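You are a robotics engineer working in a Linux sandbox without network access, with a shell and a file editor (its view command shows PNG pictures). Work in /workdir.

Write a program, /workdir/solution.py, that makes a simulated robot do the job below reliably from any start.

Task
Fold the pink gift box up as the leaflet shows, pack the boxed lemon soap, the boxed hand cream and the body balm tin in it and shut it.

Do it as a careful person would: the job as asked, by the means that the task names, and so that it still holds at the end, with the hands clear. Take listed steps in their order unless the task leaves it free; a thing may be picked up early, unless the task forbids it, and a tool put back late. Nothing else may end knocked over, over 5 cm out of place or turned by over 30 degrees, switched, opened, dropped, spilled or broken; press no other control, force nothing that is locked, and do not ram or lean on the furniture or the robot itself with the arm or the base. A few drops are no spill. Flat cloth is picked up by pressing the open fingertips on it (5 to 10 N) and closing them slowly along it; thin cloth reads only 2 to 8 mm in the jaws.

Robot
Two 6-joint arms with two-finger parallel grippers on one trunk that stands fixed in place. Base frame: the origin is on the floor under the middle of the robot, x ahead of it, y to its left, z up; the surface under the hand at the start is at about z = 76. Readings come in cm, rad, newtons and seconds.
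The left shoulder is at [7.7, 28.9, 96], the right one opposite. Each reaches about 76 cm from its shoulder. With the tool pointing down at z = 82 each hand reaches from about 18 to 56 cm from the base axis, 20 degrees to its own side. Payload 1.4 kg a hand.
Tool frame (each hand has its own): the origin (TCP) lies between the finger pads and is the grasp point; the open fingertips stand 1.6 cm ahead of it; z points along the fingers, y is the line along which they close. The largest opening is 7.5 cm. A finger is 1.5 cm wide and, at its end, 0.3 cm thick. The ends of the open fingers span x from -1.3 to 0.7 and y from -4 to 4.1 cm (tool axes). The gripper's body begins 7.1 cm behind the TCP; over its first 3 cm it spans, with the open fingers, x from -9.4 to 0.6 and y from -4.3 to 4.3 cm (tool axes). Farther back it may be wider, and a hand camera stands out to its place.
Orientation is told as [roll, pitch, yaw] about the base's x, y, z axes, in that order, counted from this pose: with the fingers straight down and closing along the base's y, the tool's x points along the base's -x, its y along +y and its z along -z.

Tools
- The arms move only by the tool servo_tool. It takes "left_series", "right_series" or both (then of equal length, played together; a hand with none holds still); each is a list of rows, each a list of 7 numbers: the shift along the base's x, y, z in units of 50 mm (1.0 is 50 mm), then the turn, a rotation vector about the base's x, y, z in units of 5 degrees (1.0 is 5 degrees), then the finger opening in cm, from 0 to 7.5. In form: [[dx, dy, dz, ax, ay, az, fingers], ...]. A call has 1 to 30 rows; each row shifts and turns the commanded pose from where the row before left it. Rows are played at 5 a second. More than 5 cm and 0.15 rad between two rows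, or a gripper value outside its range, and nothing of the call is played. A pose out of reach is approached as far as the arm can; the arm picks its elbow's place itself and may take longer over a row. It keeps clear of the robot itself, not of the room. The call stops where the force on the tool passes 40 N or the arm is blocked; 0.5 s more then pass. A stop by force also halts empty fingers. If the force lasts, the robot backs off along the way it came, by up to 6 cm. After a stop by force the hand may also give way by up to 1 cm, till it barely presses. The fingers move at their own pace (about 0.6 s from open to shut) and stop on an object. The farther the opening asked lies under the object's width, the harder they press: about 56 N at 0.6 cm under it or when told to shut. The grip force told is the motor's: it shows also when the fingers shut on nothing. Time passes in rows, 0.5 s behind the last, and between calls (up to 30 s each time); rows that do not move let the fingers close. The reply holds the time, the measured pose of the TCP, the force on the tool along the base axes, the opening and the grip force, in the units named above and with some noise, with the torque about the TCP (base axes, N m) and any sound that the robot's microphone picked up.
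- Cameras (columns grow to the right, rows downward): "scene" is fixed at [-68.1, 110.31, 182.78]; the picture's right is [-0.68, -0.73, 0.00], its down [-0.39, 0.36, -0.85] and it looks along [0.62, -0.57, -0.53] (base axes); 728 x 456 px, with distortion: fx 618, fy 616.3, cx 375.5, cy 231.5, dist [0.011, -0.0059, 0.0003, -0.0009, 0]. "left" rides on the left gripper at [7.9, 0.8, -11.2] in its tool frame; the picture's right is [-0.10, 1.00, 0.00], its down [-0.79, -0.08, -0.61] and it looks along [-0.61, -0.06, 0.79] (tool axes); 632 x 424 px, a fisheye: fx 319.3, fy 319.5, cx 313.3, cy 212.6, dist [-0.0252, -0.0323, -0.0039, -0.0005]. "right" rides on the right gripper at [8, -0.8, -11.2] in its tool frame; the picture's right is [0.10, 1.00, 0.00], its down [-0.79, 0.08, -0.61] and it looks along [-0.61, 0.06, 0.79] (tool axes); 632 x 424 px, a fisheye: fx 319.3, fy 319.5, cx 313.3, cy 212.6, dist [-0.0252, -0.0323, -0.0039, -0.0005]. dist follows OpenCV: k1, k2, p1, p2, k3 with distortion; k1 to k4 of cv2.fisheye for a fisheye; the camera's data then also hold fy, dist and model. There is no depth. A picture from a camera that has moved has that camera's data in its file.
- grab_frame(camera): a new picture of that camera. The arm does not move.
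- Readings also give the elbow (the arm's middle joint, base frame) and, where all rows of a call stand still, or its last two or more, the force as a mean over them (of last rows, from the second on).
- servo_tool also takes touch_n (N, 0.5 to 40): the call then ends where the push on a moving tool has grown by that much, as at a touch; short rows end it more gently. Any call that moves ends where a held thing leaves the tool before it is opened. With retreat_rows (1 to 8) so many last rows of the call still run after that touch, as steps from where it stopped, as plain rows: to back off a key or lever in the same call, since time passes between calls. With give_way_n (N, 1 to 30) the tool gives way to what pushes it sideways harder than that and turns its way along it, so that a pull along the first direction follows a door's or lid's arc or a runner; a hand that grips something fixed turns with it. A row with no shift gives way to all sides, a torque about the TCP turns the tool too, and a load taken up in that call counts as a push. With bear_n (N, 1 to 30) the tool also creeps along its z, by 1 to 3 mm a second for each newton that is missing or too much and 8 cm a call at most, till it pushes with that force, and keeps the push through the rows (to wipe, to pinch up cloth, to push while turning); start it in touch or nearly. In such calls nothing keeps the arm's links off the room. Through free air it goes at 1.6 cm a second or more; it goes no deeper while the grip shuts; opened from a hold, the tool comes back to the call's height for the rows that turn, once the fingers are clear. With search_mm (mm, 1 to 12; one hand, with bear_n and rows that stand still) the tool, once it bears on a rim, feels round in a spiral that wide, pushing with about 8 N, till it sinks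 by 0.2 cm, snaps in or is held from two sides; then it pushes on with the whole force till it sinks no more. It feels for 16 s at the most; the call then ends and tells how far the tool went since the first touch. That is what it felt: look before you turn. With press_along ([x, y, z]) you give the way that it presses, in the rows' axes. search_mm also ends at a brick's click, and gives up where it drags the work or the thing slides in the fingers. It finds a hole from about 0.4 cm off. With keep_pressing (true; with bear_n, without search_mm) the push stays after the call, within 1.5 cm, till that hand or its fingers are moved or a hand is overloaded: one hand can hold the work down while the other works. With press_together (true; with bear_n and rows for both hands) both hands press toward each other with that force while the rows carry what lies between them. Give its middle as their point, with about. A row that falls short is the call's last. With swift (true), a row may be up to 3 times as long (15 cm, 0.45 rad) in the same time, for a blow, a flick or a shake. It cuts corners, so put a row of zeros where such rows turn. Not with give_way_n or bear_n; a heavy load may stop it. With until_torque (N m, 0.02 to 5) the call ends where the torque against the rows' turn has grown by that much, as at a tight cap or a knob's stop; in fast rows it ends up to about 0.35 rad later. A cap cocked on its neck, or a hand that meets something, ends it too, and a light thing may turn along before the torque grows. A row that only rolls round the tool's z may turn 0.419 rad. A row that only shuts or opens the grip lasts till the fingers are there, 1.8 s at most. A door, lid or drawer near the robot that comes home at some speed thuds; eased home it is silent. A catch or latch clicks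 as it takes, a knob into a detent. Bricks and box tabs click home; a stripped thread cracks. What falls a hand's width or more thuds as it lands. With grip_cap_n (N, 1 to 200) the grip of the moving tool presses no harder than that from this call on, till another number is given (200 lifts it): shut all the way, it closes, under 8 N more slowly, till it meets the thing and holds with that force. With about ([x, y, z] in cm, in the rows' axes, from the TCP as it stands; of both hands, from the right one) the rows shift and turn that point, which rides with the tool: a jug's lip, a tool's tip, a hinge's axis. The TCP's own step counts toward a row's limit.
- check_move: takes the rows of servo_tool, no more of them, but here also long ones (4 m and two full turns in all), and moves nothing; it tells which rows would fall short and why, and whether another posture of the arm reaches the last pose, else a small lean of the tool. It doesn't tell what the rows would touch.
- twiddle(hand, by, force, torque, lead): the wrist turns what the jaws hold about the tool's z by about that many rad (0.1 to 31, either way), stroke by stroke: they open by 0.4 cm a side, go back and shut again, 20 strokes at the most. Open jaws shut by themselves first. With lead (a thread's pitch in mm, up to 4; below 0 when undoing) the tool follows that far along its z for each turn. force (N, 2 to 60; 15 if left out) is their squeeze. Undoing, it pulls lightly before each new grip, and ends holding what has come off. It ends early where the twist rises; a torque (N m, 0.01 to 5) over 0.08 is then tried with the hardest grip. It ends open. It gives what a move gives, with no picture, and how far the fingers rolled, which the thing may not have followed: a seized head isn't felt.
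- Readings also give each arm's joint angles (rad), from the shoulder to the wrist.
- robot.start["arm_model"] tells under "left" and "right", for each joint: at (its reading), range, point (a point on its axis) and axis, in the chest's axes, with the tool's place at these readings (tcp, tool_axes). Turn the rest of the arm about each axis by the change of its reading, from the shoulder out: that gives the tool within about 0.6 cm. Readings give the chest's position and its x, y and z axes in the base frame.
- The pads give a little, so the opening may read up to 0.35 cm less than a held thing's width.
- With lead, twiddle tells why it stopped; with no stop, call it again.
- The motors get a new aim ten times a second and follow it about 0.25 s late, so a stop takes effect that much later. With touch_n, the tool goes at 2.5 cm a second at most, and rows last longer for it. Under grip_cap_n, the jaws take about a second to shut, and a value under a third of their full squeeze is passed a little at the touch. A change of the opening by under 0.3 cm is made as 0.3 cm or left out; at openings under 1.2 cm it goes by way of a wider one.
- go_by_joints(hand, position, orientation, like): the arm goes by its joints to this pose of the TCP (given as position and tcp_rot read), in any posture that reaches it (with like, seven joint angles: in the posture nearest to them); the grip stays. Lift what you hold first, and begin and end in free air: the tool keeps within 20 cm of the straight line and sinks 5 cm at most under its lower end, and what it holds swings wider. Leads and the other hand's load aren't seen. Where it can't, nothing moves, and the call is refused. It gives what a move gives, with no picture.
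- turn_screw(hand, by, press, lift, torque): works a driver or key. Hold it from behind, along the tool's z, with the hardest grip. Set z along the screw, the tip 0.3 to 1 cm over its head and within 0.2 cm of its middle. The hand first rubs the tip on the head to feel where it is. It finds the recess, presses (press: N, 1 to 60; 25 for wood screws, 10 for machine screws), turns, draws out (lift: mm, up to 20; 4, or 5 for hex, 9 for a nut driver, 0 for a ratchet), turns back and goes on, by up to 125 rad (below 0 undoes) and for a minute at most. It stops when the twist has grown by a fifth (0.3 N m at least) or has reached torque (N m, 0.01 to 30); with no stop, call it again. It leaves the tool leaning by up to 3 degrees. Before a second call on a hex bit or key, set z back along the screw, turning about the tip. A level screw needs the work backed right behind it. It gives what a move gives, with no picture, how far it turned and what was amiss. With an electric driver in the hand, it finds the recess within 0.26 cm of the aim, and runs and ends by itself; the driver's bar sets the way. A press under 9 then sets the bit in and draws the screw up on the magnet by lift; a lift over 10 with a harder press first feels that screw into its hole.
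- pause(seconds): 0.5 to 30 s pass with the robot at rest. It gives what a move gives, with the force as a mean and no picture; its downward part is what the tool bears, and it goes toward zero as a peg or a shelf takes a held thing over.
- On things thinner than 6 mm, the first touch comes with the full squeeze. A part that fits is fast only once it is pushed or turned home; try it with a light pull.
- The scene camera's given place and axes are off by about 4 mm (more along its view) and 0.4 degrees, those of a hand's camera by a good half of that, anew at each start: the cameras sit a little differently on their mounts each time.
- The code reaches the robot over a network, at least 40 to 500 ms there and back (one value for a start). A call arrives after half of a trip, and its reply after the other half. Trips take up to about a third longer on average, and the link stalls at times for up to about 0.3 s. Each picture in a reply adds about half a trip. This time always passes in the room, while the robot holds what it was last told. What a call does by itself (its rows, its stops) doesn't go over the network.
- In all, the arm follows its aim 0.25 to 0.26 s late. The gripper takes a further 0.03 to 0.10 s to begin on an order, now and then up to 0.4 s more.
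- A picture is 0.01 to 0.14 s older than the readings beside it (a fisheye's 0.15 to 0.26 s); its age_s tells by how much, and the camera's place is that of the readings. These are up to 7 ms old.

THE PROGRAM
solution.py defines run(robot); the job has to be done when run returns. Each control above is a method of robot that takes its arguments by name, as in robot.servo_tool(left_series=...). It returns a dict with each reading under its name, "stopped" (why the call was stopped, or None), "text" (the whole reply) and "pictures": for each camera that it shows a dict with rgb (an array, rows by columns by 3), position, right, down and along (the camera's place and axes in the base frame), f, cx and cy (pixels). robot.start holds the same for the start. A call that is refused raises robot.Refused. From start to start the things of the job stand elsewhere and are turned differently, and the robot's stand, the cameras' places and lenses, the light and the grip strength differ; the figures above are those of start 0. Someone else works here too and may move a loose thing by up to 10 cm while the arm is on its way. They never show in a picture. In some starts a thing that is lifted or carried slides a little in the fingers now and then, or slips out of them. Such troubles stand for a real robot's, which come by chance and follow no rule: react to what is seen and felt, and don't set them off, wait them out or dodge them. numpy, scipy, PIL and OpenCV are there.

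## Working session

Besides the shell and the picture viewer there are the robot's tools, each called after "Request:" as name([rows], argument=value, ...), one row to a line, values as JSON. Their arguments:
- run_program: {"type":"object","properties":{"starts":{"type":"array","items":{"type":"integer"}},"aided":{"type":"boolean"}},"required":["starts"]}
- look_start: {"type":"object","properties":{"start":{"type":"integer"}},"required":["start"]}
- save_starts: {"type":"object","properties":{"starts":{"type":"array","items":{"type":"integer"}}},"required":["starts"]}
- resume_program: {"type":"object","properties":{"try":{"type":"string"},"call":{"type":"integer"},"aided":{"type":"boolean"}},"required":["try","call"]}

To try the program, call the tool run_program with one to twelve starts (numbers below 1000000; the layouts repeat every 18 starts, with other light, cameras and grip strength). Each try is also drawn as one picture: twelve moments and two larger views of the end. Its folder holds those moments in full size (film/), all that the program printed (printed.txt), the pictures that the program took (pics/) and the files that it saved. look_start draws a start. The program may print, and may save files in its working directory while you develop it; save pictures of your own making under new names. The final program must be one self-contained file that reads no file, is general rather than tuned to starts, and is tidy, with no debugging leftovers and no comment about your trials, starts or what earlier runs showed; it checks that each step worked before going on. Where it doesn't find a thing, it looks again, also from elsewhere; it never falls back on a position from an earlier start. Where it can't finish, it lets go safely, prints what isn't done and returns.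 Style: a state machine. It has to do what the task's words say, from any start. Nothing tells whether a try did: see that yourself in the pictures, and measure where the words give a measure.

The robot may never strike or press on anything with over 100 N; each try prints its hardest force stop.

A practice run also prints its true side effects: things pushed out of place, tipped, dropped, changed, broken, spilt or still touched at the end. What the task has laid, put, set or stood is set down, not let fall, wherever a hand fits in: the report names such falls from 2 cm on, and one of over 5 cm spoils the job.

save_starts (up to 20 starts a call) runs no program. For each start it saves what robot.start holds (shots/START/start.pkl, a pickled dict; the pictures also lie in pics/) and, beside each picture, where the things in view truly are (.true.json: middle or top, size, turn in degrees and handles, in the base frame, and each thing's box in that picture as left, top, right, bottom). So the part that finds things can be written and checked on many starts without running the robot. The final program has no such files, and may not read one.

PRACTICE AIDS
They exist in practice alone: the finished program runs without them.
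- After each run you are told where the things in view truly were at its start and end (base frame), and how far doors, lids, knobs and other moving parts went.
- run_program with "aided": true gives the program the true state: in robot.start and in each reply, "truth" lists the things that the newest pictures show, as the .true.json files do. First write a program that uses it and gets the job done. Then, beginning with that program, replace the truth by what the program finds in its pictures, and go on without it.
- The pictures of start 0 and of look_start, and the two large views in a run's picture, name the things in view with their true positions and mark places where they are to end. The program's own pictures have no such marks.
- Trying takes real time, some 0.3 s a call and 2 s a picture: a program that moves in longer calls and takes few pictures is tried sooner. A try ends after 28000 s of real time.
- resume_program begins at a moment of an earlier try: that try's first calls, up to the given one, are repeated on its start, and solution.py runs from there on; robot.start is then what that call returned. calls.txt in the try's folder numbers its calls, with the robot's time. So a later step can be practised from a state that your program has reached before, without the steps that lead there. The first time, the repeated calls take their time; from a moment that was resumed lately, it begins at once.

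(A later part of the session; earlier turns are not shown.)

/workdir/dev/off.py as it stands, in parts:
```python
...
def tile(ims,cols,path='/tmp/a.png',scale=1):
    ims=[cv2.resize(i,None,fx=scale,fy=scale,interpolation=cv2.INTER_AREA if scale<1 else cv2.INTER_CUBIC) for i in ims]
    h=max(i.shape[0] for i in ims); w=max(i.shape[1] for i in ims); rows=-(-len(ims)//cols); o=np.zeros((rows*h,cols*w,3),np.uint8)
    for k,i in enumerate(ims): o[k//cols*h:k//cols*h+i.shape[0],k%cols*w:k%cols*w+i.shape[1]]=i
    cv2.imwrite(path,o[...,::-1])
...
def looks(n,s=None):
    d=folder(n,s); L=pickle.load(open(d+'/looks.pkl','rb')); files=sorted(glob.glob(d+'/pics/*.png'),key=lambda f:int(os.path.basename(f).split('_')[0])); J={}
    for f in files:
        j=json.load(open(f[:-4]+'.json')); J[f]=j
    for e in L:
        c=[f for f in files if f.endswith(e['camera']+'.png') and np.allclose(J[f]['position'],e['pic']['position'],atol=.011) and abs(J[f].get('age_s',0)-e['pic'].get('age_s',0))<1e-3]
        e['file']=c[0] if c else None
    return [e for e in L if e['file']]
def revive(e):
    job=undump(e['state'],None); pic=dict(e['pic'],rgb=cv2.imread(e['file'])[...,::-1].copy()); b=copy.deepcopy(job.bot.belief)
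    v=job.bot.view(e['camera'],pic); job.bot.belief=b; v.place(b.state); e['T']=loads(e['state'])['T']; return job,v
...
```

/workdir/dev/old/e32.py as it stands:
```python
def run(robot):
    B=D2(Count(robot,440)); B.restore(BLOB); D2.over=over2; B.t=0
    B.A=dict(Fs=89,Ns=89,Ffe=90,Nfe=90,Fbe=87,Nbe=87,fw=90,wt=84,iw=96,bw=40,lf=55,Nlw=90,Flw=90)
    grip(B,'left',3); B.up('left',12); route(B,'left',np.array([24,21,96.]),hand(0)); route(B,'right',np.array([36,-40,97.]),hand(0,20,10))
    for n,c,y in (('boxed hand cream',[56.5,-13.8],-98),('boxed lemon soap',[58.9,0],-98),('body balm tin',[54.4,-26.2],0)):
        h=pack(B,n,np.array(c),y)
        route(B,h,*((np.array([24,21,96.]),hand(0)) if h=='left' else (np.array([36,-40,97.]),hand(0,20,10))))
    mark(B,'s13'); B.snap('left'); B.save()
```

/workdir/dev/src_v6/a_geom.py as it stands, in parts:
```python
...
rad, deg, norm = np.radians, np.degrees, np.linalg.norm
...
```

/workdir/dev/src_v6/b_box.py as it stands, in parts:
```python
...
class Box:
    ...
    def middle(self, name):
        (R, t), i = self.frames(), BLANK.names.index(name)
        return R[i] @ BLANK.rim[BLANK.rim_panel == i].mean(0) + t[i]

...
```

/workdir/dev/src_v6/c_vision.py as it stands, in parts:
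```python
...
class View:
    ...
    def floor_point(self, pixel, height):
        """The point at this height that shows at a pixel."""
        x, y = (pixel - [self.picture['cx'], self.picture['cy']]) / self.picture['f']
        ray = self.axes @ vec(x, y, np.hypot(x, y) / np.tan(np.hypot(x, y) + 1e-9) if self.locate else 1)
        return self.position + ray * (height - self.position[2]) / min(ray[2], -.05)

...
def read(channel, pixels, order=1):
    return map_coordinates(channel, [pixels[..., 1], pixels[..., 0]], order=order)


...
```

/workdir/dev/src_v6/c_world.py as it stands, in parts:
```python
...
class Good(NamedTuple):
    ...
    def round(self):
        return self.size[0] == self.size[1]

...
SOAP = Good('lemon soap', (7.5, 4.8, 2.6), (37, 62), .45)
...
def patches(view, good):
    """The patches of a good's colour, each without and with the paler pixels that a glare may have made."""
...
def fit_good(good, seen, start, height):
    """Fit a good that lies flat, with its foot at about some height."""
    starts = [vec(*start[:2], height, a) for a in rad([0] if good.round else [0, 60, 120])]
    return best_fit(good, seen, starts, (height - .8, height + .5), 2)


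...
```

```bash
cd /workdir/runs; for d in 082_* 083_* 095_* 106_* 107_*; do s=${d##*start}; echo "$d L$((s%18)) $(grep -E '^> (pack_good|draw_nearer|slide_free)' $d/log.txt | awk '{printf "%s:%s ", substr($2,1,4), $4}')"; done | awk 'NF>5'; sed -n '/## PACK/,/## LID/p' 107_start107/log.txt | grep -v "look@\|  = " | cut -c1-150;  sed -n '/## PACK/,/## LID/p' 107_start100/log.txt | grep -v "look@\|  = " | cut -c1-150; cd ../dev; export OMP_NUM_THREADS=1; python3 - <<'EOF'
exec(open('off.py').read())
L=[e for e in looks(107,90) if 492<=e['call']<=540]
print([(e['call'],e['camera'][0]) for e in L])
tile([cv2.putText(cv2.imread(e['file'])[...,::-1].copy(),str(e['call']),(5,25),0,.9,(255,255,0),2) for e in L[:16]],4,scale=.7)
EOF
```

```text
082_start54 L0 draw:cream pack:cream pack:cream draw:balm pack:balm pack:balm draw:soap pack:soap 
082_start56 L2 pack:cream pack:cream pack:balm pack:soap 
083_start68 L14 pack:cream pack:cream pack:cream pack:balm pack:soap 
083_start70 L16 pack:cream pack:balm pack:soap pack:soap 
083_start71 L17 pack:cream pack:balm pack:balm pack:balm pack:soap 
095_start82 L10 pack:cream pack:cream pack:balm pack:soap 
106_start88 L16 pack:cream pack:balm pack:soap pack:soap 
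107_start100 L10 pack:cream pack:balm slid:balm pack:soap 
107_start107 L17 pack:cream pack:balm slid:soap pack:soap 
## PACK @513 t955 fw90 wt82 iw97 bw36 f53 Fs89 Ffe90 Fbe86 Fw89? Ns91 Nfe90 Nbe87 Nw88? [32.7 -1.  -3. ] []
  good hand cream [ 62.3 -15.2  76.9 101.6] [61.8, -15.4, 78.3] -79.0 0
> pack_good hand cream [ 62.3 -15.2  76.9   1.8] @516 t966
  good hand cream [37.6 -1.2 76.2 88.4] [37.7, -1.4, 77.6] -92.0 0
  good body balm tin [ 64.4 -28.2  76.8 -13. ] [63.9, -27.7, 78.2] -81.0 0
> pack_good body balm tin [ 64.4 -28.2  76.8  -0.2] @534 t993
  good body balm tin [29.9  1.8 76.3  3.3] [30.1, 1.7, 77.5] 94.0 0
  good lemon soap None [59.6, -1.6, 78.3] -79.0 0
  good lemon soap [55.3 -1.8 78.7 31.9 68.4 27.5] [58.0, -1.9, 78.3] -77.0 0
> slide_free lemon soap [55.3 -1.8 78.7  0.6  1.2  0.5] @561 t1038
  good lemon soap [ 57.7  -2.1  76.5 102.8] [58.0, -1.9, 78.3] -77.0 0
  good lemon soap [ 60.1  -1.7  77.  101.4] [58.0, -1.9, 78.3] -77.0 0
  good lemon soap [58.  -2.3 76.8 99.4] [58.0, -1.9, 78.3] -77.0 0
  good lemon soap [ 58.5  -1.9  76.8 101.9] [58.0, -1.9, 78.3] -77.0 0
> pack_good lemon soap [58.5 -1.9 76.8  1.8] @586 t1098
  good lemon soap [29.6 -4.9 76.2 -2.4] [29.9, -4.8, 77.6] -3.0 0
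## LID @603 t1121 fw90 wt82 iw97 bw36 f53? Fs89 Ffe90? Fbe86 Fw89? Ns91 Nfe90 Nbe87 Nw88 [32.7 -1.  -3. ] []
## PACK @496 t1021 fw90 wt84 iw95 bw30 f63 Fs89 Ffe90 Fbe86 Fw91? Ns89 Nfe90 Nbe87 Nw91? [35.8 -3.7 -8. ] []
  TEXT 496 resync left [-2.8  2.3 -2.3] 2.2
  good hand cream [ 62.7   2.2  76.6 -86.5] [62.9, 1.8, 78.3] -86.0 0
> pack_good hand cream [62.7  2.2 76.6 -1.5] @498 t1028
  good hand cream [40.  -5.9 75.5 82.9] [40.3, -4.3, 77.6] -98.0 0
  good body balm tin [ 63.7 -10.6  76.9   0.1] [63.3, -10.7, 78.2] -88.0 0
> pack_good body balm tin [ 63.7 -10.6  76.9   0. ] @518 t1063
  good body balm tin [33.2 -0.  76.2  2.3] [33.5, -0.3, 77.5] -21.0 0
> slide_free body balm tin [33.2 -0.  76.2  0. ] @536 t1090
  good body balm tin [32.7 -2.  76.2 -2.8] [32.7, -2.0, 77.5] -19.0 0
  good lemon soap [62.7 16.2 76.8 92.8] [62.5, 15.7, 78.3] -86.0 0
> pack_good lemon soap [62.7 16.2 76.8  1.6] @553 t1138
  good lemon soap [33.1 -8.9 76.2 -6.7] [32.7, -9.0, 77.6] 172.0 0
## LID @571 t1167 fw90? wt84 iw95 bw30 l-2 f63 Fs89 Ffe90? Fbe86 Fw91? Ns89 Nfe90 Nbe84 Nw91 [35.8 -3.7 -8. ] []
[(492, 'r'), (494, 'r'), (506, 'l'), (509, 'r'), (511, 'r'), (513, 'r'), (515, 'r'), (519, 'r'), (522, 'l'), (525, 'r'), (528, 'l'), (531, 'r'), (534, 'l'), (537, 'r'), (540, 'l')]
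```

View /tmp/a.png

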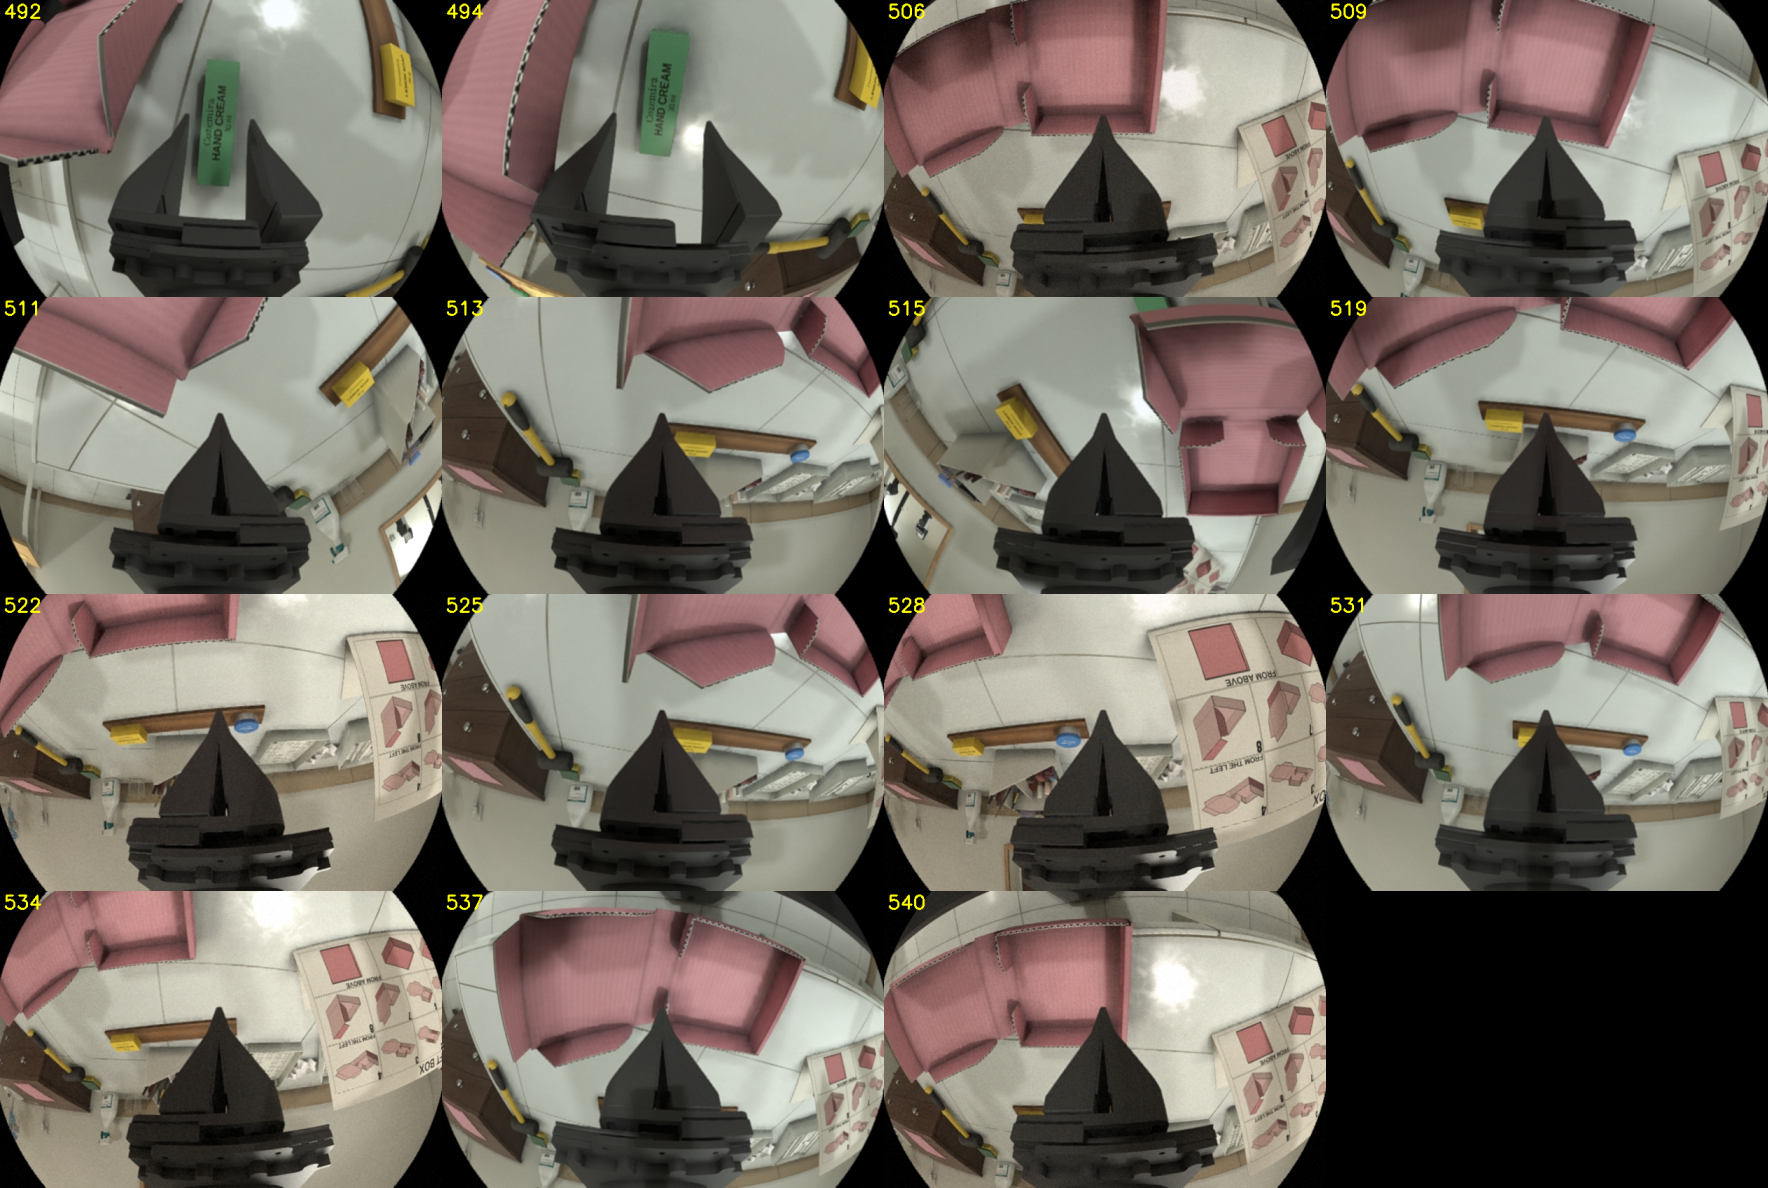

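```bash
cd /workdir/dev; export OMP_NUM_THREADS=1; sed -n '/pack_good body balm/,/pack_good lemon/p' ../runs/107_start107/log.txt | cut -c1-130; python3 - <<'EOF'
exec(open('off.py').read())
L=[e for e in looks(107,107) if 549<=e['call']<=586]
ims=[]
for e in L[:9]:
    job,v=revive(e); im=v.picture['rgb'].copy(); im[v.clear==0]//=2
    ps=patches(v,SOAP); t=e['T']['boxed lemon soap']
    print(e['call'],e['camera'],t['centre'],[(p.middle.round(),len(p.reach),*(lambda r:(np.r_[r[0][:3],deg(r[0][3])].round(1),round(r[1],2)))(fit_good(SOAP,[p],v.floor_point(p.middle,79),76.9))) for p in ps])
    ims.append(cv2.putText(im,str(e['call']),(5,25),0,.9,(255,255,0),2))
tile(ims,3,scale=.8)
EOF
```

```text
> pack_good body balm tin [ 64.4 -28.2  76.8  -0.2] @534 t993
  look@545 r 125/135 s4 e[-0.1 -0.2  0.5] wt74/82 iw94/97 Nfe86/90
  = fw90 wt82 iw97 bw36 f53? Fs89 Ffe90 Fbe86 Fw89? Ns91 Nfe90 Nbe87 Nw88 [32.7 -1.  -3. ]
  look@553 r 116/128 s22 e[-0.1 -0.1  0.5] wt74/82 iw94/97 Nfe86/90
  good body balm tin [29.9  1.8 76.3  3.3] [30.1, 1.7, 77.5] 94.0 0
  look@555 r 128/184 s5 e[ 2.  -0.3 -0.5] 
  good lemon soap None [59.6, -1.6, 78.3] -79.0 0
  look@557 r 65/177 s0 BAD e[ 2.  -0.3 -0.5] wt74/82 Nfe86/90
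  look@559 r 59/122 s0 BAD e[ 2.  -0.3 -0.5] wt74/82 Nfe86/90
  look@561 r 58/61 s4 e[-0.8 -0.1  0.3] wt74/82 iw94/97 Nfe86/90
  good lemon soap [55.3 -1.8 78.7 31.9 68.4 27.5] [58.0, -1.9, 78.3] -77.0 0
> slide_free lemon soap [55.3 -1.8 78.7  0.6  1.2  0.5] @561 t1038
  = fw90 wt82 iw97 bw36 f53? Fs89 Ffe90 Fbe86 Fw89 Ns91? Nfe90 Nbe87? Nw88? [32.7 -1.  -3. ]
  look@571 r 49/130 s0 BAD e[-0.8 -0.1  0.3] wt74/82 Nfe86/90
  look@573 r 0/0 s0 BAD e[-0.8 -0.1  0.3] wt74/82 Nfe86/90
  look@575 r 65/68 s8 e[-0.5 -0.2  0.7] wt74/82 iw94/97 Nfe86/90
  good lemon soap [ 57.7  -2.1  76.5 102.8] [58.0, -1.9, 78.3] -77.0 0
  look@577 r 45/215 s5 BAD e[-0.5 -0.2  0.7] 
  good lemon soap [ 60.1  -1.7  77.  101.4] [58.0, -1.9, 78.3] -77.0 0
  look@579 r 100/119 s3 e[-0.5 -0.2  0.9] wt74/82
  look@581 r 63/89 s7 e[-0.5 -0.2  0.8] wt74/82
  look@583 r 51/61 s3 e[-0.6 -0.2  0.9] wt74/82 iw94/97 Nfe86/90
  good lemon soap [58.  -2.3 76.8 99.4] [58.0, -1.9, 78.3] -77.0 0
  look@586 r 46/217 s4 BAD e[-0.6 -0.2  0.9] 
  good lemon soap [ 58.5  -1.9  76.8 101.9] [58.0, -1.9, 78.3] -77.0 0
> pack_good lemon soap [58.5 -1.9 76.8  1.8] @586 t1098
553 right [59.6, -1.6, 78.3] [(array([513., 347.]), 28, array([ 59.5,  -1.2,  76.9, 102.3]), np.float64(0.08)), (array([514., 347.]), 28, array([ 59.7,  -1.1,  76.9, 102.4]), np.float64(0.06))]
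555 right [59.6, -1.6, 78.3] [(array([349., 145.]), 33, array([63.4, -1.1, 77.4, 94.6]), np.float64(0.65)), (array([516., 327.]), 36, array([135.7, -41.3,  77.3, 329.8]), np.float64(1.07)), (array([350., 145.]), 33, array([63.4, -1.1, 77.4, 94.4]), np.float64(0.71)), (array([517., 329.]), 36, array([137.4, -41.7,  77.3, 329.5]), np.float64(0.96))]
557 right [58.0, -1.9, 78.3] [(array([285.,  53.]), 28, array([ 55.5,  -2.7,  76.1, 105.5]), np.float64(0.29)), (array([406., 257.]), 36, array([ 91.8, -17.7,  76.9, -23.8]), np.float64(2.4)), (array([105., 315.]), 36, array([  49.9,  -54.5,   76.9, -272.5]), np.float64(2.19)), (array([283.,  52.]), 27, array([ 55.4,  -2.7,  76.1, 105.7]), np.float64(0.24)), (array([406., 257.]), 36, array([ 91.8, -17.7,  76.9, -23.8]), np.float64(2.4)), (array([102., 321.]), 36, array([ 50.3, -57.6,  76.1,  87.4]), np.float64(0.75))]
559 right [58.0, -1.9, 78.3] [(array([308.,  54.]), 27, array([ 57.5,  -2. ,  76.9, 103.1]), np.float64(0.04)), (array([110., 325.]), 36, array([ 52.8, -53.6,  77. , -80.7]), np.float64(2.13)), (array([309.,  54.]), 27, array([ 57.6,  -2. ,  76.9, 101.6]), np.float64(0.03)), (array([109., 327.]), 36, array([ 52.5, -53.6,  76.9,  99.6]), np.float64(1.64))]
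561 right [58.0, -1.9, 78.3] [(array([343.,  45.]), 25, array([57.9, -2.1, 76.9, 99.5]), np.float64(0.04)), (array([342.,  45.]), 26, array([ 57.9,  -2.1,  77. , 102. ]), np.float64(0.06))]
571 right [58.0, -1.9, 78.3] [(array([348.,  85.]), 36, array([ 57.9,  -2.3,  76.8, 101.8]), np.float64(0.07)), (array([130., 320.]), 36, array([ 51.8, -52.8,  76.9, 454.7]), np.float64(2.19)), (array([348.,  85.]), 36, array([ 57.8,  -2.2,  76.9, 102.7]), np.float64(0.04)), (array([128., 322.]), 36, array([ 52. , -53.1,  76.8,  93.6]), np.float64(1.76))]
573 right [58.0, -1.9, 78.3] [(array([316.,  79.]), 36, array([ 58.4,  -1.9,  77. , 100.6]), np.float64(0.08)), (array([ 17., 155.]), 18, array([  74.7,  -54.8,   76.7, -372. ]), np.float64(0.32)), (array([ 73., 204.]), 36, array([ 91.2, -50.1,  76.6,  -8.6]), np.float64(0.49)), (array([316.,  79.]), 36, array([ 58.2,  -1.9,  77.1, 102.6]), np.float64(0.07)), (array([ 17., 154.]), 18, array([  74.5,  -54.4,   76.9, -191.9]), np.float64(0.32)), (array([ 75., 205.]), 36, array([ 90.7, -49.1,  76.9,  -2.5]), np.float64(0.38))]
575 right [58.0, -1.9, 78.3] [(array([335.,  73.]), 36, array([ 57.6,  -2.2,  76.8, 103. ]), np.float64(0.08)), (array([126., 322.]), 36, array([ 51.1, -47.3,  77. , 104.1]), np.float64(2.2)), (array([336.,  74.]), 36, array([ 57.6,  -2.2,  76.9, 101.8]), np.float64(0.05)), (array([126., 323.]), 36, array([ 50.5, -49.2,  77. , 282.8]), np.float64(1.82))]
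577 right [58.0, -1.9, 78.3] [(array([329., 140.]), 36, array([ 59.9,  -1.7,  77.4, 101.5]), np.float64(0.2)), (array([506., 328.]), 36, array([113.5, -30.2,  77.4, 150.2]), np.float64(1.58)), (array([326., 140.]), 36, array([ 59.8,  -1.6,  77.4, 101.5]), np.float64(0.23)), (array([507., 329.]), 36, array([117.7, -31.1,  77.2, 511.2]), np.float64(1.19))]
```

View /tmp/a.png

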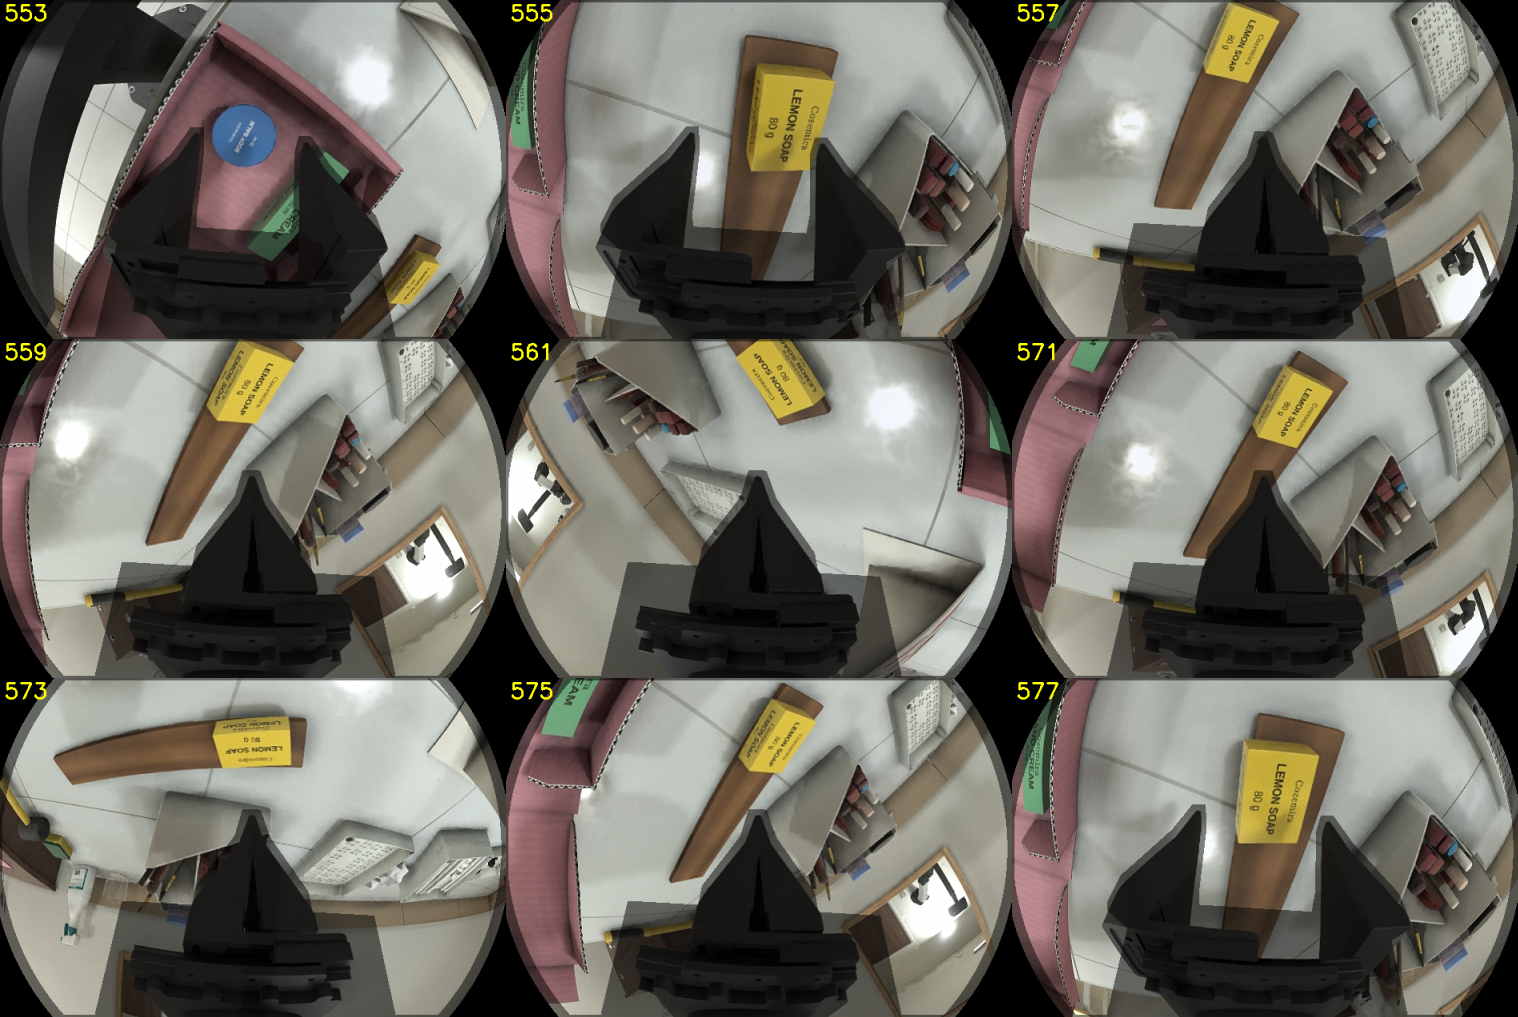

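```bash
cd /workdir; ls; wc -l src/*.py
```

```text
__pycache__
dev
pics
runs
shots
solution.py
src
start0
tab.py
   207 src/a_geom.py
   202 src/b_box.py
   268 src/c_vision.py
   151 src/c_world.py
   471 src/d_robot.py
   395 src/e_fold.py
   193 src/f_lid.py
   172 src/g_pack.py
   448 src/h_job.py
  2507 total
```

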